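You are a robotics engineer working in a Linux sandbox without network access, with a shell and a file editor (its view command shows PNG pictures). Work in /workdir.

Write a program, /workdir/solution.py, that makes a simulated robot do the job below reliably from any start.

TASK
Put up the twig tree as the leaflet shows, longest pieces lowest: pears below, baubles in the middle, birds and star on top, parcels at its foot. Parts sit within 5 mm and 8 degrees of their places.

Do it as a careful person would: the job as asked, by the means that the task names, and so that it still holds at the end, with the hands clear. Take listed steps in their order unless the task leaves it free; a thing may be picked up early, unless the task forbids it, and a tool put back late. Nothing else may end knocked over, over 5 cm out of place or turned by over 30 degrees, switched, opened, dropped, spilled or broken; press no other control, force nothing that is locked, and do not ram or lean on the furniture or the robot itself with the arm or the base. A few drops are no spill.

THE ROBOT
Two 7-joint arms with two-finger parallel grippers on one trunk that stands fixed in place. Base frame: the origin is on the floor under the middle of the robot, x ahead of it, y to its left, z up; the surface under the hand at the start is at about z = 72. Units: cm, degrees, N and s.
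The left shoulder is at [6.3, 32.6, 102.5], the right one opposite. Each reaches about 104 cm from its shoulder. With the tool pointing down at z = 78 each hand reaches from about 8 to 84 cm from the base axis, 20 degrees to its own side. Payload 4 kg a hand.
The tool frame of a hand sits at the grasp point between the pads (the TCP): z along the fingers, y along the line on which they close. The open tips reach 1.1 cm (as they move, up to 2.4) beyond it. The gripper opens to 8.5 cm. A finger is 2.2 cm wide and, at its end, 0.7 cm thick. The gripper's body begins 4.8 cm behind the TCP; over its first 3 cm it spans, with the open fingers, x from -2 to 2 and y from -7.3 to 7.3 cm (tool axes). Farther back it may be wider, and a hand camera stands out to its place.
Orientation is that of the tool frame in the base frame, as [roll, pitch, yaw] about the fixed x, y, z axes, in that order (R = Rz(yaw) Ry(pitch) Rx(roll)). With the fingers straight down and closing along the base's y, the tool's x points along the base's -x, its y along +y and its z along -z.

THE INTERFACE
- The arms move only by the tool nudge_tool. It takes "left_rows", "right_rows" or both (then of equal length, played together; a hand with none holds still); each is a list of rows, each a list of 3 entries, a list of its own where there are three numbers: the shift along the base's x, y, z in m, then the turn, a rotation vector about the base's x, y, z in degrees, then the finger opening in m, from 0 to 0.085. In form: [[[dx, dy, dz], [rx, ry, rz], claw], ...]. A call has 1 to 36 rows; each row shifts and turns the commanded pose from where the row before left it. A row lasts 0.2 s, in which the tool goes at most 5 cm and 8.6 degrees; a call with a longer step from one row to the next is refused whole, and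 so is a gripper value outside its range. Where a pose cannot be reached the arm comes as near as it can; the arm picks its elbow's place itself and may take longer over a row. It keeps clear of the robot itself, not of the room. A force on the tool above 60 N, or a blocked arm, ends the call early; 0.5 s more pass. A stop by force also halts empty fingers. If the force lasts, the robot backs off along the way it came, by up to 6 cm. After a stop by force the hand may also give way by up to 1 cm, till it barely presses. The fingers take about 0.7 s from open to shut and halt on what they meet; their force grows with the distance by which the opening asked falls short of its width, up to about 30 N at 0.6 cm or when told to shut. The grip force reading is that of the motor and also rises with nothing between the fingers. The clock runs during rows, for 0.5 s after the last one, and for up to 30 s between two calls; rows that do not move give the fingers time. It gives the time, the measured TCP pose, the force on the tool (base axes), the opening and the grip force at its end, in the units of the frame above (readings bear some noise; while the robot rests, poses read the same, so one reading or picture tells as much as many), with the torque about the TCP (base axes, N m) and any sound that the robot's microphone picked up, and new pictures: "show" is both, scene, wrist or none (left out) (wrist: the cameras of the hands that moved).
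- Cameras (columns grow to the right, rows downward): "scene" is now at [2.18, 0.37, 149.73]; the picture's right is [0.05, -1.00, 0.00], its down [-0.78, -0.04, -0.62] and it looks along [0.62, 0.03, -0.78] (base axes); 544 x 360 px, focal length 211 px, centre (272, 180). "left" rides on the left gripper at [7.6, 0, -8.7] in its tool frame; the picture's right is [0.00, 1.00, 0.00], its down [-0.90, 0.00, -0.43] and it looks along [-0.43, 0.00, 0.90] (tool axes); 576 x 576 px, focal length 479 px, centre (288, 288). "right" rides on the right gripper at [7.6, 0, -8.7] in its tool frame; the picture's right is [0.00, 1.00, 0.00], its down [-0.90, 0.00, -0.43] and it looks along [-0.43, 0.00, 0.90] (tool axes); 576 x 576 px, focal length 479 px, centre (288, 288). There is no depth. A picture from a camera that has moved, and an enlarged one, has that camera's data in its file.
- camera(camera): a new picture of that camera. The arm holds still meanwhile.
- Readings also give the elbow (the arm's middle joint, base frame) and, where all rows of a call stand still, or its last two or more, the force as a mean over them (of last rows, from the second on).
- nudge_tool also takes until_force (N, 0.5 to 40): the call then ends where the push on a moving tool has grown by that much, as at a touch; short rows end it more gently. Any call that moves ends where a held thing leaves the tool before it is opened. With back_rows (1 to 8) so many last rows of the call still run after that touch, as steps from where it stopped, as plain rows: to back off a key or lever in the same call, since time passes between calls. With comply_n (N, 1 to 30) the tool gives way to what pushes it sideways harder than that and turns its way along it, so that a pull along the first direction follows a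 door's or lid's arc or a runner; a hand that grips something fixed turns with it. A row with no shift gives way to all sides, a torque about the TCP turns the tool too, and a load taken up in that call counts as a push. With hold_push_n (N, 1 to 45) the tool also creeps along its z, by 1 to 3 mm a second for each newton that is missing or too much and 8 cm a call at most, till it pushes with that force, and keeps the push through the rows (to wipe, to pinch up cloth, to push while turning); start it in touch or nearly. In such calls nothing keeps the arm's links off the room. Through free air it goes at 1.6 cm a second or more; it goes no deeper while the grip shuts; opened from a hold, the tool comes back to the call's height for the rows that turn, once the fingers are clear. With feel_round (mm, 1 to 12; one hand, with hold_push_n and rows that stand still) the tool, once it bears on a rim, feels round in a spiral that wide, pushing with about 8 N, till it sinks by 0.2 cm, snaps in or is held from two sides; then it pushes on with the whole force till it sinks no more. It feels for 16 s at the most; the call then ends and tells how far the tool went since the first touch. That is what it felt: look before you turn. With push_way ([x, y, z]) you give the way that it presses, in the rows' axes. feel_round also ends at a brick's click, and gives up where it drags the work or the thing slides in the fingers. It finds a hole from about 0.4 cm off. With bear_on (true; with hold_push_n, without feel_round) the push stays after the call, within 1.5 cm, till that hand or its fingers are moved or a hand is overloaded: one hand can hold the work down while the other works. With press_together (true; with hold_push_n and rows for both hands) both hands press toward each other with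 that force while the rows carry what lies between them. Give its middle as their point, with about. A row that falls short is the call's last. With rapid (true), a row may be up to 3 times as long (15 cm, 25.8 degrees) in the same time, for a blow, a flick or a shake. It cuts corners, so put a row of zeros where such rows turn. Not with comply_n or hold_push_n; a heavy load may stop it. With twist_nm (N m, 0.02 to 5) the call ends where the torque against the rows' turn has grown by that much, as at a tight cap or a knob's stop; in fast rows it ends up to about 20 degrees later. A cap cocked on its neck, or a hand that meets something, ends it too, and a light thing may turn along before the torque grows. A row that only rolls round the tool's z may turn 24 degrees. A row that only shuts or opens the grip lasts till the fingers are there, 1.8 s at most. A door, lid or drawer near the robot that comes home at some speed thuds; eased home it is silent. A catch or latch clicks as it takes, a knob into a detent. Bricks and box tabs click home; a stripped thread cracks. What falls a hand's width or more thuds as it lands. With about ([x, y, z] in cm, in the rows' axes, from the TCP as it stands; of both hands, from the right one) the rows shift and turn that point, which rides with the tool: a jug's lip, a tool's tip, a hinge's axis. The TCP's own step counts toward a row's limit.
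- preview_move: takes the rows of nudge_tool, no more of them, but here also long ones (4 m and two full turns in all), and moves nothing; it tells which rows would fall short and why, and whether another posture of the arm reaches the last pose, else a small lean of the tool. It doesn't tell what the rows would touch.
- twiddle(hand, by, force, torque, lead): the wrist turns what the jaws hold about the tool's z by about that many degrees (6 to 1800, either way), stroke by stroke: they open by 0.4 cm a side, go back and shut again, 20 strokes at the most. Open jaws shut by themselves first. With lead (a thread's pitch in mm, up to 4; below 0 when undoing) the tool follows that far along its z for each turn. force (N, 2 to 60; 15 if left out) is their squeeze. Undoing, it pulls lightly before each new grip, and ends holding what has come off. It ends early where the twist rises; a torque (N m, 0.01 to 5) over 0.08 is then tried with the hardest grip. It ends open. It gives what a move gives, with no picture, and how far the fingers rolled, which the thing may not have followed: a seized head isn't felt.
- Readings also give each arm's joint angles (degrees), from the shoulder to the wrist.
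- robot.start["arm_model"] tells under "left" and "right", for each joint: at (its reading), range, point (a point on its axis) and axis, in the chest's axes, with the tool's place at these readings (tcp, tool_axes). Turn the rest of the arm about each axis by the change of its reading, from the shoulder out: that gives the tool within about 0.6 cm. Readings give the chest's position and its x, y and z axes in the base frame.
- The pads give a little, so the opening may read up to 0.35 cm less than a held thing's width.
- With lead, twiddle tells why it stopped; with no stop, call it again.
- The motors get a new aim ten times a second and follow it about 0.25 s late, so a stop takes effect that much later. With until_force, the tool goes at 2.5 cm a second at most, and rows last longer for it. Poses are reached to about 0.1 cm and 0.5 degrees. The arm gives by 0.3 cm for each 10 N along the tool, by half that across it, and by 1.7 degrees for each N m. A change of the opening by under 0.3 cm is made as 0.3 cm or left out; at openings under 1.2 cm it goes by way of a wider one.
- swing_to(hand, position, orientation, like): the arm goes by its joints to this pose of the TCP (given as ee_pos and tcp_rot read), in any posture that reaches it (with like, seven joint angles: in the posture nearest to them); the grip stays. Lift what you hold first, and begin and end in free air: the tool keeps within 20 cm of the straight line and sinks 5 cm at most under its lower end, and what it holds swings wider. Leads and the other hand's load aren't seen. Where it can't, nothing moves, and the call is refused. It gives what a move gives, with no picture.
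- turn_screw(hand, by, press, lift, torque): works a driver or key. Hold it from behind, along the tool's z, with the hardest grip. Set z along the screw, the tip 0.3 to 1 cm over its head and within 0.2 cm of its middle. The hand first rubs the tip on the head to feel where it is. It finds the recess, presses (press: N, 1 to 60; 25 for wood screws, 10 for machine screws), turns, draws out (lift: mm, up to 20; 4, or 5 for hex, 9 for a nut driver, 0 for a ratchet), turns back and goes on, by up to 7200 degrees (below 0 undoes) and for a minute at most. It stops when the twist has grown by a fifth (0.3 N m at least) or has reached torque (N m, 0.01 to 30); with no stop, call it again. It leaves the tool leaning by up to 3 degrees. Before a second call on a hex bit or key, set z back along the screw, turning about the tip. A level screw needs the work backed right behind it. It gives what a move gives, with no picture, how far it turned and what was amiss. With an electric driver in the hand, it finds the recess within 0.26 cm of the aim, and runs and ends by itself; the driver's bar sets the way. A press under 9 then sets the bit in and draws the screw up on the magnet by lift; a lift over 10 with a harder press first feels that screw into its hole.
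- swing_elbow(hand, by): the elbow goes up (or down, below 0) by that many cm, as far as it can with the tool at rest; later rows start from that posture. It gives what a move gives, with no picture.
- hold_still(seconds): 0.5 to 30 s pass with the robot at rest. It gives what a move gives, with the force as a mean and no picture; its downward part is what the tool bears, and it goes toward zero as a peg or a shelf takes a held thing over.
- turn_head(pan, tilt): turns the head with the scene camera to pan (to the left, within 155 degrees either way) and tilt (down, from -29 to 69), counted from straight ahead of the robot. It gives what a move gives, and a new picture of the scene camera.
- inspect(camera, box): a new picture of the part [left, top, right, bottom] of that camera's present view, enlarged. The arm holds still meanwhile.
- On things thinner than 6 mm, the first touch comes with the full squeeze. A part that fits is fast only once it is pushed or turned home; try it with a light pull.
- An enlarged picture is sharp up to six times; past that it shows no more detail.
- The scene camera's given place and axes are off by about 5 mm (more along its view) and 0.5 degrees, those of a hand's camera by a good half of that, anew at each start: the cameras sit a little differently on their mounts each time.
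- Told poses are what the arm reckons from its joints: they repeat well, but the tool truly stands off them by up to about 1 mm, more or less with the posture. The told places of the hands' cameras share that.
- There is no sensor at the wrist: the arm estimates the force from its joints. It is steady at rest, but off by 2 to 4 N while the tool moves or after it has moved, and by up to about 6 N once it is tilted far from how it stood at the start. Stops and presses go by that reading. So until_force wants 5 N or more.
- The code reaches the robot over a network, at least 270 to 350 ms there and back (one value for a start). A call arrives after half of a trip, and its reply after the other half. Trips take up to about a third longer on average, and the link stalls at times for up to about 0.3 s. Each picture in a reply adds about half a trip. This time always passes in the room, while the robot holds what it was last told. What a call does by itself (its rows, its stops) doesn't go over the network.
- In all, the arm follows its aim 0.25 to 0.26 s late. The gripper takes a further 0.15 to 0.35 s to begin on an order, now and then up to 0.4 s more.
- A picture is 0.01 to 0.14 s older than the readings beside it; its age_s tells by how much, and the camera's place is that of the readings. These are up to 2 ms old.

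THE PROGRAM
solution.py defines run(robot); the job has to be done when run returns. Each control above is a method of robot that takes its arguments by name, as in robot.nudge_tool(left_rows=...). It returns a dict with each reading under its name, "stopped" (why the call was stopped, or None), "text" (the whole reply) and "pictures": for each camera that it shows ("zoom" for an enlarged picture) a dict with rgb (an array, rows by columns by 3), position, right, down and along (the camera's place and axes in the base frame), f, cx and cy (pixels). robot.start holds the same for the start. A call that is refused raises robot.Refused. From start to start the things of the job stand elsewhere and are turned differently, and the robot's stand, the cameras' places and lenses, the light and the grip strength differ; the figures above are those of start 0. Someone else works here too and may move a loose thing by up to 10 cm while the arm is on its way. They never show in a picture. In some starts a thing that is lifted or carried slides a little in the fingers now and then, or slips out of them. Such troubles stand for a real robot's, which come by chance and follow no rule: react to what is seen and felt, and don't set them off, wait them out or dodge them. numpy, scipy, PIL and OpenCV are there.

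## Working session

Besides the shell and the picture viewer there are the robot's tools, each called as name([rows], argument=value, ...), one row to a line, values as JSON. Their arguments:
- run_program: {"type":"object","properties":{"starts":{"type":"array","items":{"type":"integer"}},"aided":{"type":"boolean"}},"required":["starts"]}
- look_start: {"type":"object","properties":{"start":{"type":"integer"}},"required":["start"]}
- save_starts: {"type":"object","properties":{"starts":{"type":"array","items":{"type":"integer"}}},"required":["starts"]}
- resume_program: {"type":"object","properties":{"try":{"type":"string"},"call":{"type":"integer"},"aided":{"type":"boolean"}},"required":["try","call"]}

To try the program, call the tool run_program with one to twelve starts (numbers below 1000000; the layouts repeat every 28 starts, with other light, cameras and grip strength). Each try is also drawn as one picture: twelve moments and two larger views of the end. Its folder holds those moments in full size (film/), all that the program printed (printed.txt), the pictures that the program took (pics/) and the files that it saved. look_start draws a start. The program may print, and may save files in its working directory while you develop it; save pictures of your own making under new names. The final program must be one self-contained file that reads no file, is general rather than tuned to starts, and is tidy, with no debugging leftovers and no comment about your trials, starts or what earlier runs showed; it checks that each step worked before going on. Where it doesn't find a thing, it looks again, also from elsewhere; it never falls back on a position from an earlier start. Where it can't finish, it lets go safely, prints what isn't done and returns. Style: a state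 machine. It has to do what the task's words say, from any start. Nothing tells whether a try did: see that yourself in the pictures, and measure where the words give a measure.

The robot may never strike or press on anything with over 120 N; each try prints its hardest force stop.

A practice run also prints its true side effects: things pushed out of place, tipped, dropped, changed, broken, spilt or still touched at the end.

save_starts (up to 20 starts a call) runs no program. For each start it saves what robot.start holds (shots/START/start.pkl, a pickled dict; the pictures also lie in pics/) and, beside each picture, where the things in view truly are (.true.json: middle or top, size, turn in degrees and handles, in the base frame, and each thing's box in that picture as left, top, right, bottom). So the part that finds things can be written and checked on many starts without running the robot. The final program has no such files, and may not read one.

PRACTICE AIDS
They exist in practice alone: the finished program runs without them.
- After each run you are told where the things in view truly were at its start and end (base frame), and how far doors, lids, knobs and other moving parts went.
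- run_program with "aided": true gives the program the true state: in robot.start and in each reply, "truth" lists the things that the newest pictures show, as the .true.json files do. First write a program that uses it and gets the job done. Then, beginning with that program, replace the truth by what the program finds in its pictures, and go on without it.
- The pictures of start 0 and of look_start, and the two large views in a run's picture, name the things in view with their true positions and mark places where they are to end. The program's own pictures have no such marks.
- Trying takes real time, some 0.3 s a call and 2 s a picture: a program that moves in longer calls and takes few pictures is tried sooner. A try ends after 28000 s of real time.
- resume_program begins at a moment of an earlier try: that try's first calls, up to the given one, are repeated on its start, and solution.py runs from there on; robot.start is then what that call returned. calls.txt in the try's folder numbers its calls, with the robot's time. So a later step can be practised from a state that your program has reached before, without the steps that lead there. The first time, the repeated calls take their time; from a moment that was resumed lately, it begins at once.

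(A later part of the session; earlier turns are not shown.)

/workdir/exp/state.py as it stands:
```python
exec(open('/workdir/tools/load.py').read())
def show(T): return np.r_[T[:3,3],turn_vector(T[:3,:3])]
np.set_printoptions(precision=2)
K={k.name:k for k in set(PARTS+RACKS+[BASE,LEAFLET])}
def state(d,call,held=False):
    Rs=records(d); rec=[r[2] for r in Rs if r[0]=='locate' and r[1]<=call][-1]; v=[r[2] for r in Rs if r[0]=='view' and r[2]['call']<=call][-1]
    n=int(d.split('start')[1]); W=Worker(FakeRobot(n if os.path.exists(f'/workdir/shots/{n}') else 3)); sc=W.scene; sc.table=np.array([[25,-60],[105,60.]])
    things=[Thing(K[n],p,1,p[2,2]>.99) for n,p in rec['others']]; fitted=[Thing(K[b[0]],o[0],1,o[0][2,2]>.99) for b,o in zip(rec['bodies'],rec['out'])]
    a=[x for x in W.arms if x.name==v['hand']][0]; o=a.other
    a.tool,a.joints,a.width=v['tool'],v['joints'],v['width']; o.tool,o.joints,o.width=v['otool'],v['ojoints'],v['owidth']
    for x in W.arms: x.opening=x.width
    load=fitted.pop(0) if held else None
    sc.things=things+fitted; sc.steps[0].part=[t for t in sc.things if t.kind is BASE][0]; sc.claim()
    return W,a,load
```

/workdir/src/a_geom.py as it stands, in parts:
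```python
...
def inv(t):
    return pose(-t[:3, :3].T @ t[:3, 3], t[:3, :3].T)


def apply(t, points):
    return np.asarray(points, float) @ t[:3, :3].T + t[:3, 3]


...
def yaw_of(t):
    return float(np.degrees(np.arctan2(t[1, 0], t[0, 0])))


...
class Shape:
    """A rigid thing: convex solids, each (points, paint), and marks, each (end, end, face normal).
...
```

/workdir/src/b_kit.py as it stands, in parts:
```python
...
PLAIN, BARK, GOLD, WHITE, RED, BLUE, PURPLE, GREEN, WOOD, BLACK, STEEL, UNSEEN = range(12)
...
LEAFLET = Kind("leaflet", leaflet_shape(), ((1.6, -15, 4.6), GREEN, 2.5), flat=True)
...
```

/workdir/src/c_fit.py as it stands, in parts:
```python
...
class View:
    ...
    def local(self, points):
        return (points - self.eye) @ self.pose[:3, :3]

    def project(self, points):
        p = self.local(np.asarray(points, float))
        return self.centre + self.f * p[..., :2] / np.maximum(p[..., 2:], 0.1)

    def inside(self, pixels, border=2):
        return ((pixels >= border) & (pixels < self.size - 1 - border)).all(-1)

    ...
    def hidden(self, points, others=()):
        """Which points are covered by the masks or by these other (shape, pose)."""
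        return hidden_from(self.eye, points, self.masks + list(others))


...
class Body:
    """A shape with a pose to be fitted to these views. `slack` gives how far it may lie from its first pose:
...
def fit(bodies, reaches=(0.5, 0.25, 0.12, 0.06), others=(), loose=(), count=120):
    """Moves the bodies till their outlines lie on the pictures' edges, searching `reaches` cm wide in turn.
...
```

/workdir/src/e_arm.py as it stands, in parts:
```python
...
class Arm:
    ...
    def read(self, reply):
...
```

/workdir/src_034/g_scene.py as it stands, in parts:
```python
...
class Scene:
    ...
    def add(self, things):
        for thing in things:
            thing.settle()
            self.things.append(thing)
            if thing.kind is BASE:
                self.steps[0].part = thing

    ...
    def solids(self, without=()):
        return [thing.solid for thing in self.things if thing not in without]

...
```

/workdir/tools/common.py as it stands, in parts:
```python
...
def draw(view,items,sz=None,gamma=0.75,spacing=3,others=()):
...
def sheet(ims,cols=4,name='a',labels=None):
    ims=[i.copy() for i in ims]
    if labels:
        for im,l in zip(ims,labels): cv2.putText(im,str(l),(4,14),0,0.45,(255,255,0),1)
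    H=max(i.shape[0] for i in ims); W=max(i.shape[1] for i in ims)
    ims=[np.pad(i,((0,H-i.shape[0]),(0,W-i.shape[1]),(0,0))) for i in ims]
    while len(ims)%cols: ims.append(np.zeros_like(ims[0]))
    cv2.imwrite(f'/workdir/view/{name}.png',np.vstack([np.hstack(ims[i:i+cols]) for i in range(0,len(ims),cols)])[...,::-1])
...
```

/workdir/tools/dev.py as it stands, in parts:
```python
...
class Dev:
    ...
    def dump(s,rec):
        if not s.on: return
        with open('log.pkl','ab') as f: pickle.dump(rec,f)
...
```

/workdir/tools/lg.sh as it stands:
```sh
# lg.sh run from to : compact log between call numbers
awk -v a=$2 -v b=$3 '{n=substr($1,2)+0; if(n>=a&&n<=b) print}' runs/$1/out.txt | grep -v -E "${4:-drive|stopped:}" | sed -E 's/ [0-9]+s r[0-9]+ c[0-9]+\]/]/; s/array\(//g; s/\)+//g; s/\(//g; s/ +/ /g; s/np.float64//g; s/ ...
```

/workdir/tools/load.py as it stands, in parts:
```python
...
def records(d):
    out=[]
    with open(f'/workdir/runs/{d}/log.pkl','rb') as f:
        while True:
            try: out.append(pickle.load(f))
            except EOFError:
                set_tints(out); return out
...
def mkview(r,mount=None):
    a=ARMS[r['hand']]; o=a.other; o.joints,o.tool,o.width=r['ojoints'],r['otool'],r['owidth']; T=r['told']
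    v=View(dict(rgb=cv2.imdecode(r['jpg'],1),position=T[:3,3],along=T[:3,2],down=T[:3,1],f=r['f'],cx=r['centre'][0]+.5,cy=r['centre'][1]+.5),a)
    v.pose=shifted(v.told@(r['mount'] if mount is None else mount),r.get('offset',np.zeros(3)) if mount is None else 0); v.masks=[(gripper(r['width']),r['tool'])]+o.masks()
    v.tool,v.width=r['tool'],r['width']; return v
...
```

View /workdir/view/a.png

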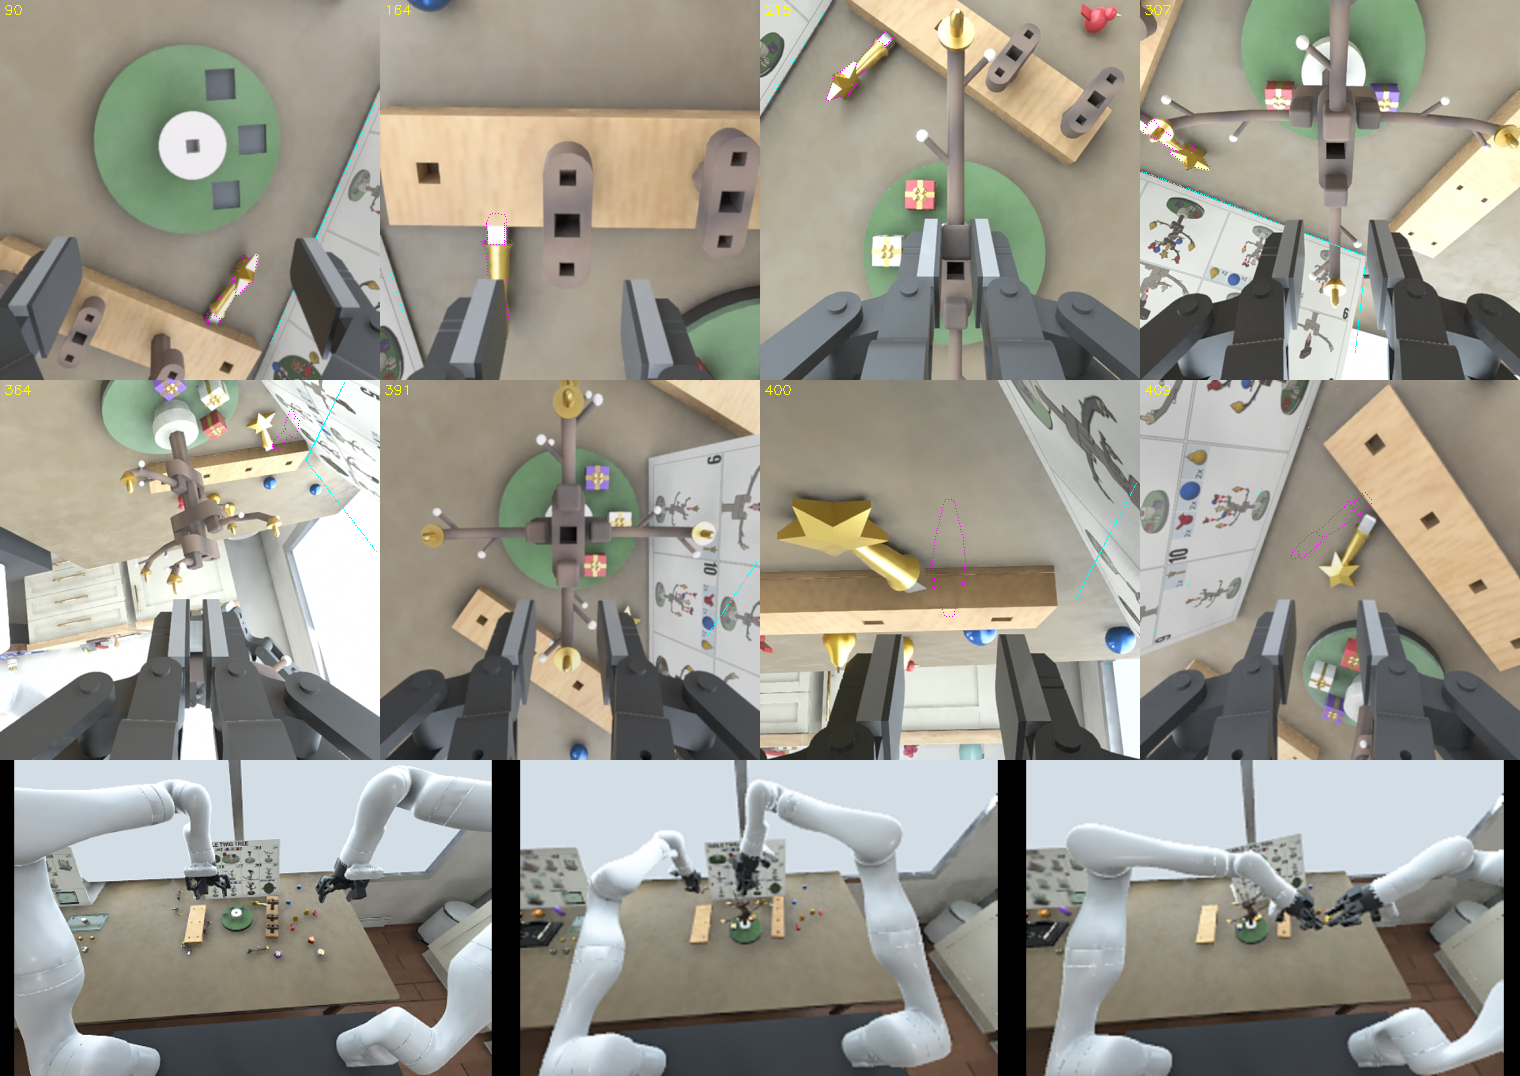

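```bash
cd /workdir; bash tools/lg.sh 035_start342 307 366 "loc |hover|push" | cut -c1-170; cat > exp/s3.py <<'EOF'
exec(open('/workdir/exp/state.py').read())
# has the leaflet moved? fit it in late views
for d in sys.argv[1:]:
    Rs=records(d); recs=[r[2] for r in Rs if r[0]=='locate']
    P=[p for n,p in recs[-1]['others'] if n=='leaflet']
    if not P: print(d,'no leaflet'); continue
    R=[r[2] for r in Rs if r[0]=='view']; out=[]
    for part in (R[2:26],R[-70:]):
        vs=[mkview(r) for r in part]; X=apply(P[0],np.linspace(*LEAFLET.shape.solids[0][:2],30))
        vs=sorted(vs,key=lambda v:-(v.inside(v.project(X))&(v.local(X)[:,2]>1)&~v.hidden(X)).mean())[:6]
        sh=Shape([(LEAFLET.shape.solids[0],PLAIN)],[LEAFLET.shape.marks[0]],blind=()); 
        b=Body(LEAFLET.shape,P[0],vs,(1,1,.05,.1,.1,2)); fit([b],(1.0,.5,.25,.12),count=300)
        out.append('%.2f %s'%(b.score,show(inv(P[0])@b.pose)[[0,1,5]]))
    print(d,P[0][:2,3],round(yaw_of(P[0])),*out,flush=True)
EOF
python3 exp/s3.py $(ls runs | grep ^035)
```

```text
[308] == VERIFY medium branch
[308] SITS medium branch [0.11 0.01 0.03 0.07 0.9 -0.08]
[308] == CHOOSE medium branch
[308] options [0.8]
[308] == PICK_UP short trunk piece
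[308] pick short trunk piece [61.04 -14.43 74.2 ] 0.8 right 1.92 3.32 [0.03 0.26 -0.97]
[309] drive right 13 0.1168077895224081, 0.4686190141010911 [-21.1 59.8 -63.9 80.3 44. 61.5 39.7] 53
[312] grip right short trunk piece 1.92 1.92 [0.5 -0.1 -1.2]
[313] == CARRY short trunk piece
[313] == SEAT short trunk piece
[315] drive left 31 0.11168963726763967, 0.5385162406446834 [-91.4 29.4 -83.7 97.2 28.6 72.4 -86.6] 39
[316] drive right 10 0.06906632639607356, 0.5097262387143016 [6.7 60.6 -70.3 48. 42.2 90.8 67.1] 63
[319] drive left 11 0.08656049113765739, 0.8554249624914905 [-45.4 57.9 -68.7 92.1 -5.7 47.8 -129.5] 55
[328] == VERIFY short trunk piece
[328] SITS short trunk piece [-0. 0.02 -0.01 0.11 -0.33 0.2 ]
[328] == CHOOSE short trunk piece
[328] options [6.4, 6.7, 6.2, 6.5]
[328] == PICK_UP short branch
[328] pick short branch [46.58 25.2 72.74] 6.2 left 0.6 2.0 [0.02 0.16 -0.99]
[330] drive left 42 0.3963490955667111, 0.28247277486191236 [-23.8 74.9 -90.3 110. 77.5 94.3 105.9] 80
[333] grip left short branch 0.6 0.65 [1. 0. -0.8]
[334] == CARRY short branch
[334] == HAND_OVER short branch
[335] drive left 34 0.15086650770167367, 0.47141866314723047 [-22.3 58.2 -58. 74.8 1.6 83.2 -96.1] 48
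[338] drive right 7 0.043900987222309534, 0.26289428761871964 [-22.9 45.1 -93.7 123.2 94.6 36.7 18.9] 56
[342] grip right short branch 1.3 1.32 [-0.6 0.3 1.3]
[344] == CARRY short branch
[344] == SEAT short branch
[345] drive right 27 0.13539529591627547, 0.43677954278112013 [11.8 54.9 -54.7 45.4 28.2 89.2 -108.9] 48
[348] drive left 6 0.03845868694065755, 0.3268112861737967 [-53.4 43.2 -69.7 103.9 -17.6 39.4 -95.7] 44
[357] == VERIFY short branch
[357] SITS short branch [0.07 -0. 0.01 0.25 1.5 0.2 ]
[357] == CHOOSE short branch
[357] options [6.6]
[357] == PICK_UP short branch
[357] pick short branch [81.05 26.08 72.72] 6.6 left 0.6 2.0 [0.14 -0.07 -0.99]
[358] drive left 10 0.1543019253164678, 0.3151178031417517 [-4.6 70.6 -30.4 32.2 26.5 72.3 -77.3] 31
[361] grip left short branch 0.6 0.65 [0. 1.1 -1.4]
[362] == CARRY short branch
[362] == HAND_OVER short branch
[363] drive left 9 0.13144789543577282, 0.2182218458089792 [-50. 52.1 -64.5 85.5 -7.9 61. -75.9] 49
[366] drive right 32 0.3295188748774999, 0.31727650652017503 [7.3 64.5 -95.7 47.9 52.2 79.1 121.9] 87
035_start111 [ 79.34 -11.79] -1 0.73 [-0.12  0.08  0.24] 0.66 [ 0.06 -0.1   0.16]
035_start112 [85.22 10.02] 0 0.67 [-0.37 -0.01 -0.08] 0.26 [ 0.58  0.03 -0.7 ]
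035_start113 [80.23  5.07] 0 0.41 [-0.07  0.16 -0.61] 0.57 [ 0.15  0.03 -0.37]
035_start114 [80.08  0.04] 0 0.51 [ 0.03 -0.05 -0.02] 0.57 [0.05 0.05 0.36]
035_start115 [ 84.23 -11.55] 0 0.66 [-0.   -0.03  0.12] 0.48 [0.06 0.61 0.65]
035_start116 [85.13 -0.06] 0 0.72 [-0.13 -0.02 -0.06] 0.72 [-0.12 -0.02  0.18]
035_start117 [84.11 -2.87] 1 0.66 [-0.15  0.07  0.15] 0.56 [-0.25 -0.69 -0.15]
035_start118 [80.01 -0.12] 0 0.68 [-0.12  0.09 -0.04] 0.58 [-0.12  0.09 -0.03]
035_start119 [90.44 -5.  ] 0 0.72 [-0.21  0.05  0.03] 0.74 [ 0.17 -0.63  0.18]
035_start333 [79.29  2.36] 2 0.60 [-0.27  0.38 -0.73] 0.70 [-0.08  0.17 -0.79]
035_start342 [80.18 -0.07] 0 0.55 [-0.06 -0.09 -0.2 ] 0.19 [ 0.04  0.01 -0.18]
035_start62 [80.05 -0.05] 1 0.59 [-0.03 -0.04 -0.28] 0.27 [-0.62  0.81  0.04]
```

```bash
cd /workdir; cat > exp/s4.py <<'EOF'
exec(open('/workdir/exp/state.py').read())
ims=[];lab=[]
for spec in sys.argv[1:]:
    d,*cuts=spec.split(','); cuts=[int(c) for c in cuts]; Rs=records(d); recs=[r[2] for r in Rs if r[0]=='locate']
    P=[p for n,p in recs[-1]['others'] if n=='leaflet'][0]; R=[r[2] for r in Rs if r[0]=='view']
    X=apply(P,np.linspace(*LEAFLET.shape.solids[0][:2],30))
    def shown(r):
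        v=mkview(r); return (v.inside(v.project(X))&(v.local(X)[:,2]>1)&~v.hidden(X)).mean()
    for a,b in zip(cuts,cuts[1:]):
        c=[r for r in R if a<=r['call']<b]
        if not c: continue
        r=max(c,key=shown); v=mkview(r); im=draw(v,[],380); F=apply(P,LEAFLET.shape.solids[0][:4])
        for k in range(4):
            Y=np.linspace(F[k],F[(k+1)%4],150); Y=Y[v.local(Y)[:,2]>2]
            for p in (v.project(Y)*380/576).astype(int): cv2.circle(im,(int(p[0]),int(p[1])),1,(255,0,0),-1)
        ims.append(im); lab.append(f"{d[9:]} {r['call']}")
sheet(ims,4,labels=lab)
EOF
python3 exp/s4.py 035_start342,309,315,329,336,345,358,360,365,390 035_start62,300,450,600 035_start112,300,450,610
```

```text
(no output)
```

View /workdir/view/a.png

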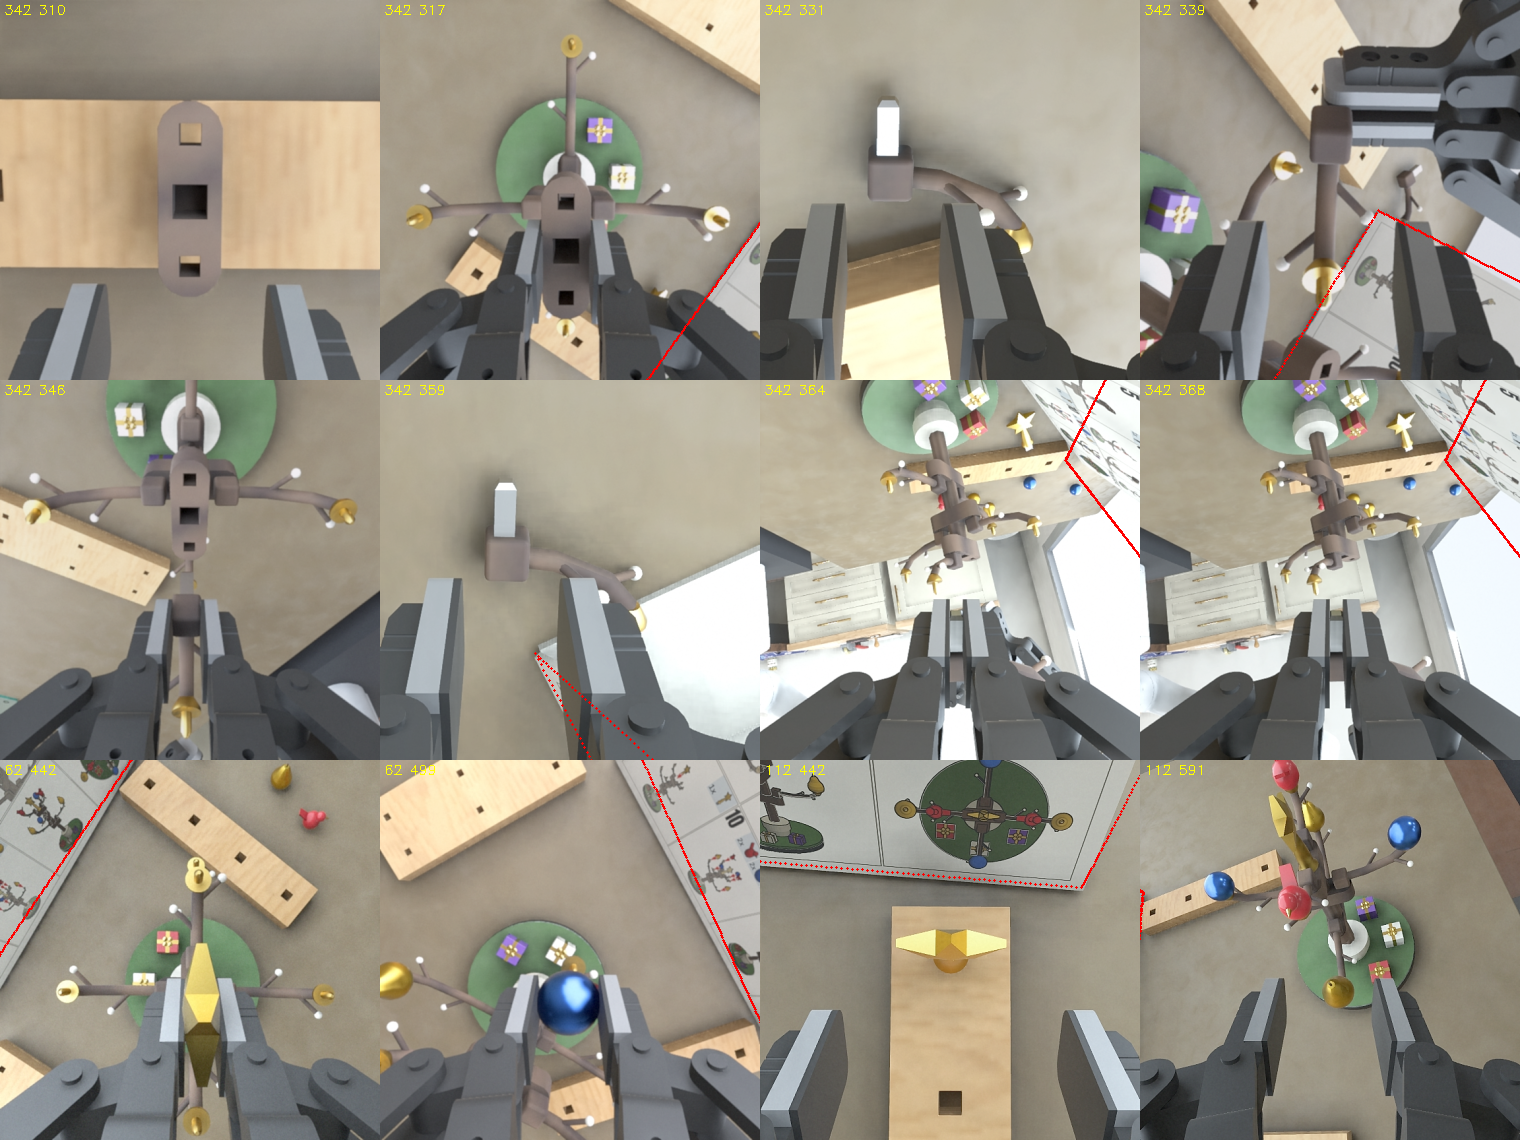

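```bash
cd /workdir; cat > exp/s5.py <<'EOF'
exec(open('/workdir/exp/state.py').read())
C=[]
for d in sorted(os.listdir('/workdir/runs')):
    if d[:3] not in('034','035','025'): continue
    Rs=records(d); recs=[r[2] for r in Rs if r[0]=='locate']
    P=[p for n,p in recs[-1]['others'] if n=='leaflet']
    if not P: continue
    P=P[0]
    for r in [r[2] for r in Rs if r[0]=='view']:
        cam=r['told']; e=apply(inv(P),cam[:3,3])
        if abs(e[1])<24: continue
        s=np.sign(e[1]); X=apply(P,[(x,21*s,z) for x,z in((0,0),(5,0),(10,0),(15,0),(3,8),(6,15),(10,8))]); l=apply(inv(cam),X); px=r['centre']+r['f']*l[:,:2]/np.maximum(l[:,2:],.1)
        ok=((px>0)&(px<576)).all(1)&(l[:,2]>2)&((px[:,1]<330)|(np.abs(px[:,0]-288)<120)*(r['width']>7))
        C.append((ok.sum()+e[0]/20,d,r,P)) if ok.sum()>=4 else None
    C=sorted(C,key=lambda c:-c[0])[:40]
seen=set(); sel=[]
for c in C:
    if (c[1],c[2]['call']//10) not in seen: seen.add((c[1],c[2]['call']//10)); sel.append(c)
pickle.dump(sel,open('/tmp/leaf.pkl','wb')); ims=[]
for s,d,r,P in sel[:8]:
    v=mkview(r); im=draw(v,[],380,gamma=1.3); F=apply(P,LEAFLET.shape.solids[0])
    for a,b in((0,1),(1,2),(2,3),(3,0),(4,5),(5,6),(7,4),(0,4),(1,5)):
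        Y=np.linspace(F[a],F[b],60); Y=Y[v.local(Y)[:,2]>2]
        for p in (v.project(Y)*380/576).astype(int): cv2.circle(im,(int(p[0]),int(p[1])),1,(255,0,0),-1)
    ims.append(im)
sheet(ims,4,labels=[f"{c[1]} {c[2]['call']}" for c in sel[:8]])
EOF
python3 exp/s5.py; grep -l -i "leaflet\|sheet\|instruction" shots/*/pics/*.true.json | head -3; python3 - <<'EOF'
import json,glob,collections
c=collections.Counter()
for f in glob.glob('/workdir/shots/*/pics/*.true.json'):
    j=json.load(open(f)); 
    for t in (j if isinstance(j,list) else j.get('things',[])): c[t.get('name') or t.get('kind') or str(list(t)[:3])]+=1
print(c)
EOF
```

```text
Counter({'tiny parcel': 1692, 'tree pear': 1128, 'long branch': 1125, 'medium branch': 1110, 'tree bauble': 1107, 'tree base': 564, 'long trunk piece': 564, 'medium trunk piece': 564, 'short trunk piece': 564, 'short branch': 564, 'tree bird': 42})
```

View /workdir/view/a.png

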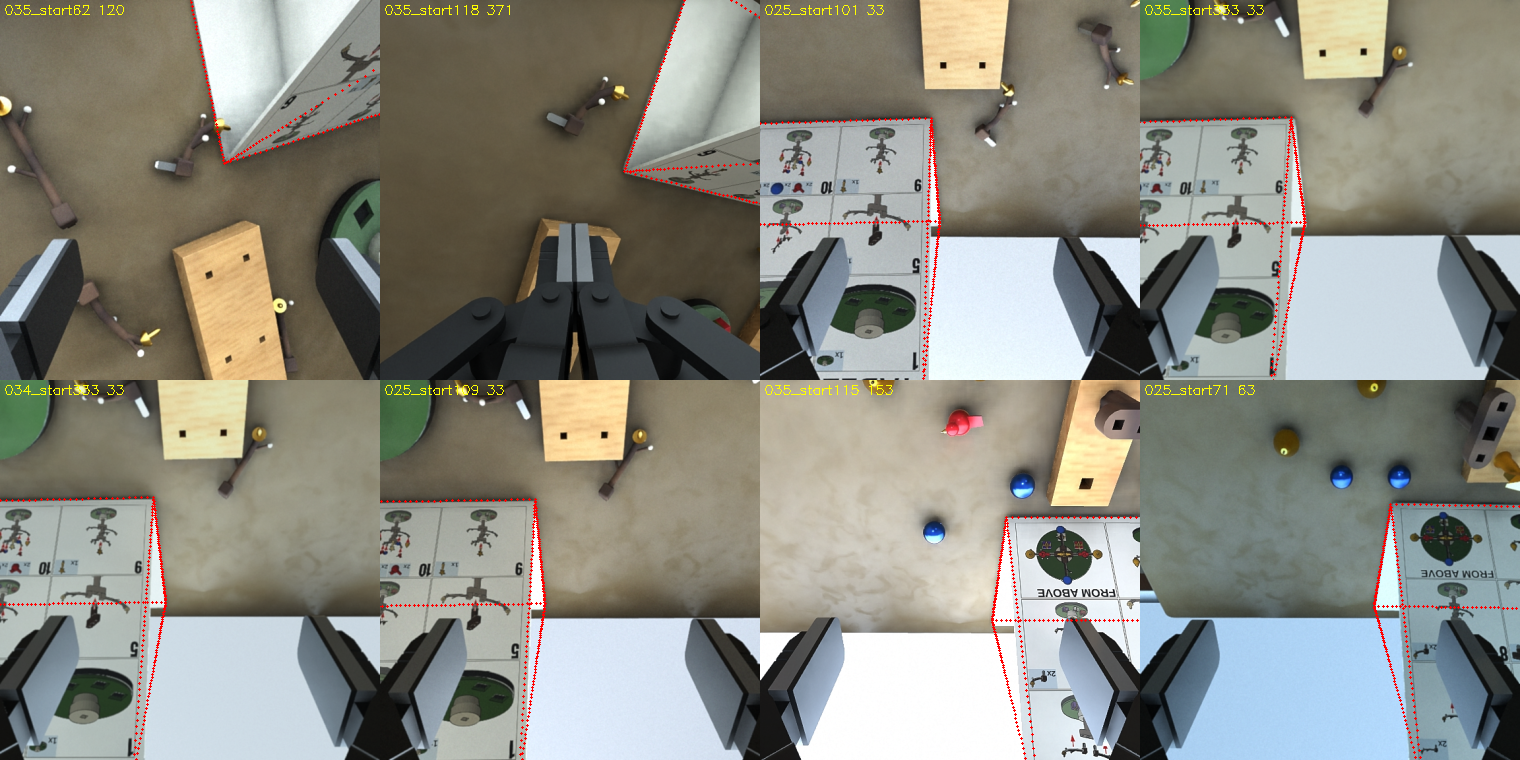

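```bash
cd /workdir; ls; wc -l src/*.py; cat src/f_route.py
```

```text
exp
pics
runs
shots
solution.py
src
src_018
src_034
start0
tools
view
   239 src/a_geom.py
   376 src/b_kit.py
   311 src/c_fit.py
   305 src/d_find.py
   269 src/e_arm.py
   138 src/f_route.py
   101 src/g_scene.py
   335 src/h_plan.py
   465 src/i_work.py
   253 src/j_job.py
  2792 total
# ---------------------------------------------------------------------------
# Keeping clear of things, and finding ways through the air.
# ---------------------------------------------------------------------------

AMPLE = 3.0
ROBOT_FRONT = 17.0


class Clutter:
    """What stands around, as clouds of (points, pad): each point keeps things off by its pad.
    Unless it is `free`, the table and the robot's trunk count as well."""

    def __init__(self, clouds, free=False):
        self.free = free
        self.points = np.vstack([points for points, _ in clouds]).astype(np.float32)
        self.pads = np.concatenate([np.full(len(points), pad, np.float32) for points, pad in clouds])
        self.squares = (self.points ** 2).sum(1)

    def room(self, shape, place, table=True):
        """How far a shape at this pose stays from everything, up to AMPLE."""
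        centre = apply(place, shape.centre).astype(np.float32)
        near = self.squares - 2 * self.points @ centre + centre @ centre < (shape.radius + AMPLE + self.pads) ** 2
        local, pads = apply(inv(place), self.points[near]), self.pads[near]
        near = (np.abs(local - shape.centre) - shape.half).max(1, initial=0) < AMPLE + pads
        room = (shape.heights(local[near]) - pads[near]).min(initial=AMPLE)
        if self.free:
            return float(room)
        low = apply(place, shape.firm_points).min(0)
        return float(min(room, low[0] - ROBOT_FRONT, low[2] - TABLE if table else AMPLE))

    def arm_room(self, spine):
        high = self.points[:, 2] + self.pads > spine[:, 2].min() - 6 - AMPLE
        spans = cdist(spine, self.points[high]) - self.pads[high]
        return float(min(spans.min(initial=99), spine[:, 2].min() - TABLE) - 6)

    def hand_room(self, arm, tool):
        """The room around a hand at this pose, with what it carries."""
        room = self.room(gripper(max(arm.width, arm.opening)), tool)
        return min(room, self.room(arm.load.kind.shape, tool @ inv(arm.hold.tool))) if arm.load else room


class Router:
    """Finds a way for an arm to a goal. A route is a list of legs, each a posture to set out from and a path."""

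    def __init__(self, arm, goal, clutter):
        self.arm, self.start, self.goal, self.clutter = arm, arm.tool, goal, clutter
        self.ends = [(end, max(clutter.hand_room(arm, end), -1)) for end in (arm.tool, goal)]
        self.arm_need = min(1.0, clutter.arm_room(arm.spine(arm.tool, arm.joints)) - 0.3)
        self._lines = {}

    def line(self, a, b):
        """The straight path between two poses, rolling so that the last joint keeps off its stop; None if blocked."""
        def clear(tool):
            need = min(room - 0.2 * abs(room) + (gap(tool, end)[0] / 14) ** 3 for end, room in self.ends)
            return self.clutter.hand_room(arm, tool) > min(need, 1.5) - 0.03

        arm, key = self.arm, a.tobytes() + b.tobytes()
        if key not in self._lines:
            rolls = arm.postures([a, b])[:, 6]
            if a is self.start:
                rolls[0] = arm.joints[6]
            laps = round((arm.side * (rolls[1] - rolls[0]) - swing_and_roll(a, b)[1]) / 360)
            path = glide(a, b, laps=laps)
            within_reach = joint_room(arm.postures(path) * [1, 1, 1, 1, 1, 1, 0]).min() > -12
            self._lines[key] = path if within_reach and all(map(clear, glide(a, b, 2.0, 6, laps))) else None
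        return self._lines[key]

    def detours(self):
        """Lists of poses to pass through, the plain ones first."""
        def raised(end, z, back):
            inward = unit((centre - end[:3, 3]) * [1, 1, 0])
            return shifted(end, back * inward + max(z - end[2, 3], 0) * EZ)

        start, goal, rng = self.start, self.goal, np.random.default_rng(0)
        centre, top = np.array([40, 30 * self.arm.side, 100]), max(start[2, 3], goal[2, 3])
        yield []
        for z, back in ((top, 0), (top + 5, 0), (top + 10, 0), (top + 5, 10), (top + 16, 5), (top + 10, 20), (106, 12)):
            first, last = raised(start, z, back), raised(goal, z, back)
            yield from ([first], [last], [first, last])
        moves = [far * way for way in [EZ, *directions(40)[:24]] for far in (7, 16)]
        firsts = [way for way in [backed(start, 8)] + [shifted(start, by) for by in moves] if self.line(start, way)]
        lasts = [way for way in [backed(goal, 8)] + [shifted(goal, by) for by in moves] if self.line(way, goal)]
        for k in range(240 if firsts and lasts else 0):
            first, last = firsts[rng.integers(len(firsts))], lasts[rng.integers(len(lasts))]
            middle = centre + rng.uniform(-1, 1, 3) * [14, 30, 12]
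            between = [[], [pose(middle, start[:3, :3]), pose(middle, goal[:3, :3])],
                       [raised(end, *rng.uniform((95, 0), (114, 15))) for end in (first, last)],
                       [pose(middle, DOWN @ turn(EZ * rng.uniform(-180, 180)))]]
            yield [first, *between[k % 4], last]

    def leg(self, joints, tool, path):
        """A posture at this pose from which the arm follows the path well, and the posture at its end; or None."""
        arm, ways = self.arm, []
        swivel = arm.swivel(joints)
        for wanted in (None, SWIVEL, 80, 35):
            start = joints
            if wanted and abs(wanted - swivel) > 10:
                guess = joints + wrap(arm.postures(tool, wanted) - arm.postures(tool, swivel))
                start = (arm.follow(guess, [tool] * 2) or [None])[-1]
            elif wanted:
                continue
            postures = start is not None and arm.follow(start, path)
            passed = [(tool, start), *zip(path[::-2], postures[::-2])] if postures else []
            if passed and all(self.clutter.arm_room(arm.spine(*stance)) > self.arm_need for stance in passed):
                ways.append((max(abs(arm.swivel(q) - SWIVEL) for q in postures[::-3]), start, postures[-1]))
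                if ways[-1][0] < 28:
                    break
        stray, start, end = min(ways, key=lambda way: way[0], default=(np.inf, None, None))
        return (None if start is joints else start, end) if stray < max(46, abs(swivel - SWIVEL) + 3) else None

    def legs(self, joints, tool, path):
        """The legs along a path, and the posture at its end; or None. A long path may be taken in halves."""
        leg = self.leg(joints, tool, path)
        if leg:
            return [(leg[0], path)], leg[1]
        half = len(path) // 2
        first = half > 6 and self.legs(joints, tool, path[:half])
        second = first and self.legs(first[1], path[half - 1], path[half:])
        return (first[0] + second[0], second[1]) if second else None

    def route(self, then=(), tries=None):
        """A route from whose end the arm can go on through the poses `then`; or None. Its last leg has no path."""
        onward = [tool for a, b in zip([self.goal, *then], then) for tool in glide(a, b)] or [self.goal]
        for between in itertools.islice(self.detours(), tries):
            between = [corner for corner in between if min(max(gap(corner, end)) for end, _ in self.ends) > 0.01]
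            corners = [self.start, *between, self.goal]
            if not all(self.line(a, b) for a, b in zip(corners, corners[1:])):
                continue
            joints, route = self.arm.joints, []
            for a, b in zip(corners, corners[1:]):
                found = self.legs(joints, a, self.line(a, b))
                if not found:
                    break
                route, joints = route + found[0], found[1]
            last = found and self.leg(joints, self.goal, onward)
            if last:
                return route + [(last[0], [])]
        return None
```

```bash
cd /workdir; cat src/g_scene.py; grep -n "leaflet" -i src/*.py
```

```text
# ---------------------------------------------------------------------------
# What is known about the table.
# ---------------------------------------------------------------------------

PARTS = [step.kind for step in leaflet_steps()[1:]]
UNSURVEYED = np.array(list(itertools.product(range(28, 108, 4), (-SPAN, SPAN), range(74, 102, 4))), float)
UNSEARCHED = np.array(list(itertools.product(range(28, 108, 4), range(-SPAN, SPAN, 4), [80])), float)


class Thing:
    """A thing: its kind, its pose, and how well the pictures bear that out. While it is held, its pose is stale."""

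    def __init__(self, kind, place, merit=0.0, upright=False):
        self.kind, self.pose, self.merit, self.upright = kind, place, merit, upright

    @property
    def solid(self):
        return self.kind.shape, self.pose

    @property
    def centre(self):
        return apply(self.pose, self.kind.shape.centre)

    @property
    def cloud(self):
        spacing, pad = (1.4, 0.6) if self.kind is LEAFLET else (0.7, 0.05) if self.kind.flat else (0.45, 0.05)
        return apply(self.pose, self.kind.shape.skin(spacing)), pad

    def overlaps(self, other):
        """Whether the two cannot both be there. A peg may be in a socket, and a part some way in the base."""
        def within(a, b):
            inside = b.kind.shape.heights(apply(inv(b.pose) @ a.pose, a.kind.probes)) < 0
            return (inside & (a.kind.probe_paints != STEEL)).mean() > (0.4 if b.kind is BASE else 0.2)

        near = np.linalg.norm(self.centre - other.centre) < self.kind.shape.radius + other.kind.shape.radius
        return near and (within(self, other) or within(other, self))

    def settle(self):
        """Sets it on the table top, or down into the holder, if it seems to be about there."""
        above = apply(self.pose, self.kind.shape.firm_points)[:, 2].min() - TABLE
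        if self.upright and abs(self.pose[2, 3] - RACK_TOP) < 0.25:
            self.pose = shifted(self.pose, (RACK_TOP - self.pose[2, 3]) * EZ)
        elif above < 0.3:
            self.pose = shifted(self.pose, -above * EZ)


class Scene:
    """The things that rest on the table, and the steps with the parts that have been seated."""

    def __init__(self):
        self.table, self.things, self.steps = None, [], leaflet_steps()

    @property
    def base(self):
        return self.steps[0].part

    @property
    def tree(self):
        return [step.part for step in self.steps if step.part]

    @property
    def loose(self):
        return [thing for thing in self.things if not thing.kind.flat and thing not in self.tree]

    def add(self, things):
        for thing in things:
            thing.settle()
            self.things.append(thing)
            if thing.kind is BASE:
                self.steps[0].part = thing

    def open_steps(self):
        """The steps that may be taken next."""
        waiting = [step for step in self.steps if not step.part]
        return [step for step in waiting if step.stage == waiting[0].stage]

    def claim(self):
        """Counts the parts that are found to sit in a place as seated there."""
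        for step, part in itertools.product(self.steps[1:], self.loose):
            if not step.part and step.parent.part and part.kind is step.kind and step.takes(part.pose):
                step.part, step.sound = part, True

    def holds_for(self, thing):
        """The holds to pick a thing up by. One that is in a joint of the tree would jam if drawn out by its far end."""
        in_joint = any(step.parent.part and gap(step.place, thing.pose)[0] < 2 for step in self.steps[1:])
        return thing.kind.firm_holds if in_joint else thing.kind.holds

    def solids(self, without=()):
        return [thing.solid for thing in self.things if thing not in without]

    def clutter(self, without=(), more=()):
        unknown = [(UNSURVEYED, 0.0)] + [(UNSEARCHED, 2.0)] * (self.table is None)
        return Clutter([thing.cloud for thing in self.things if thing not in without] + unknown + list(more))

    def clouds_to_come(self, stage):
        """The parts that are not yet on the tree, but will be before this stage is over."""
        return [Thing(step.kind, step.place).cloud for step in self.steps if not step.part and step.stage <= stage]

    def move_tree(self, motion):
        for part in self.tree:
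            part.pose = motion @ part.pose
src/b_kit.py:32:def leaflet_shape():
src/b_kit.py:33:    """The leaflet on its stand, its printed side toward -x, with the green plates of its lowest pictures."""
src/b_kit.py:154:# The kinds of things, how each may be held, and the steps of the leaflet.
src/b_kit.py:328:LEAFLET = Kind("leaflet", leaflet_shape(), ((1.6, -15, 4.6), GREEN, 2.5), flat=True)
src/b_kit.py:365:def leaflet_steps():
src/g_scene.py:5:PARTS = [step.kind for step in leaflet_steps()[1:]]
src/g_scene.py:26:        spacing, pad = (1.4, 0.6) if self.kind is LEAFLET else (0.7, 0.05) if self.kind.flat else (0.45, 0.05)
src/g_scene.py:51:        self.table, self.things, self.steps = None, [], leaflet_steps()
src/i_work.py:178:        for wanted, bottom, top in (([BASE] + RACKS, 73, 77.5), ([LEAFLET], 73, 80), (PARTS, 72.15, top)):
src/j_job.py:71:        """Picks the next step of the leaflet and the part for it."""
src/j_job.py:85:            incomplete = self.surveys == 1 and self.worker.missing(PARTS + RACKS + [LEAFLET])
```

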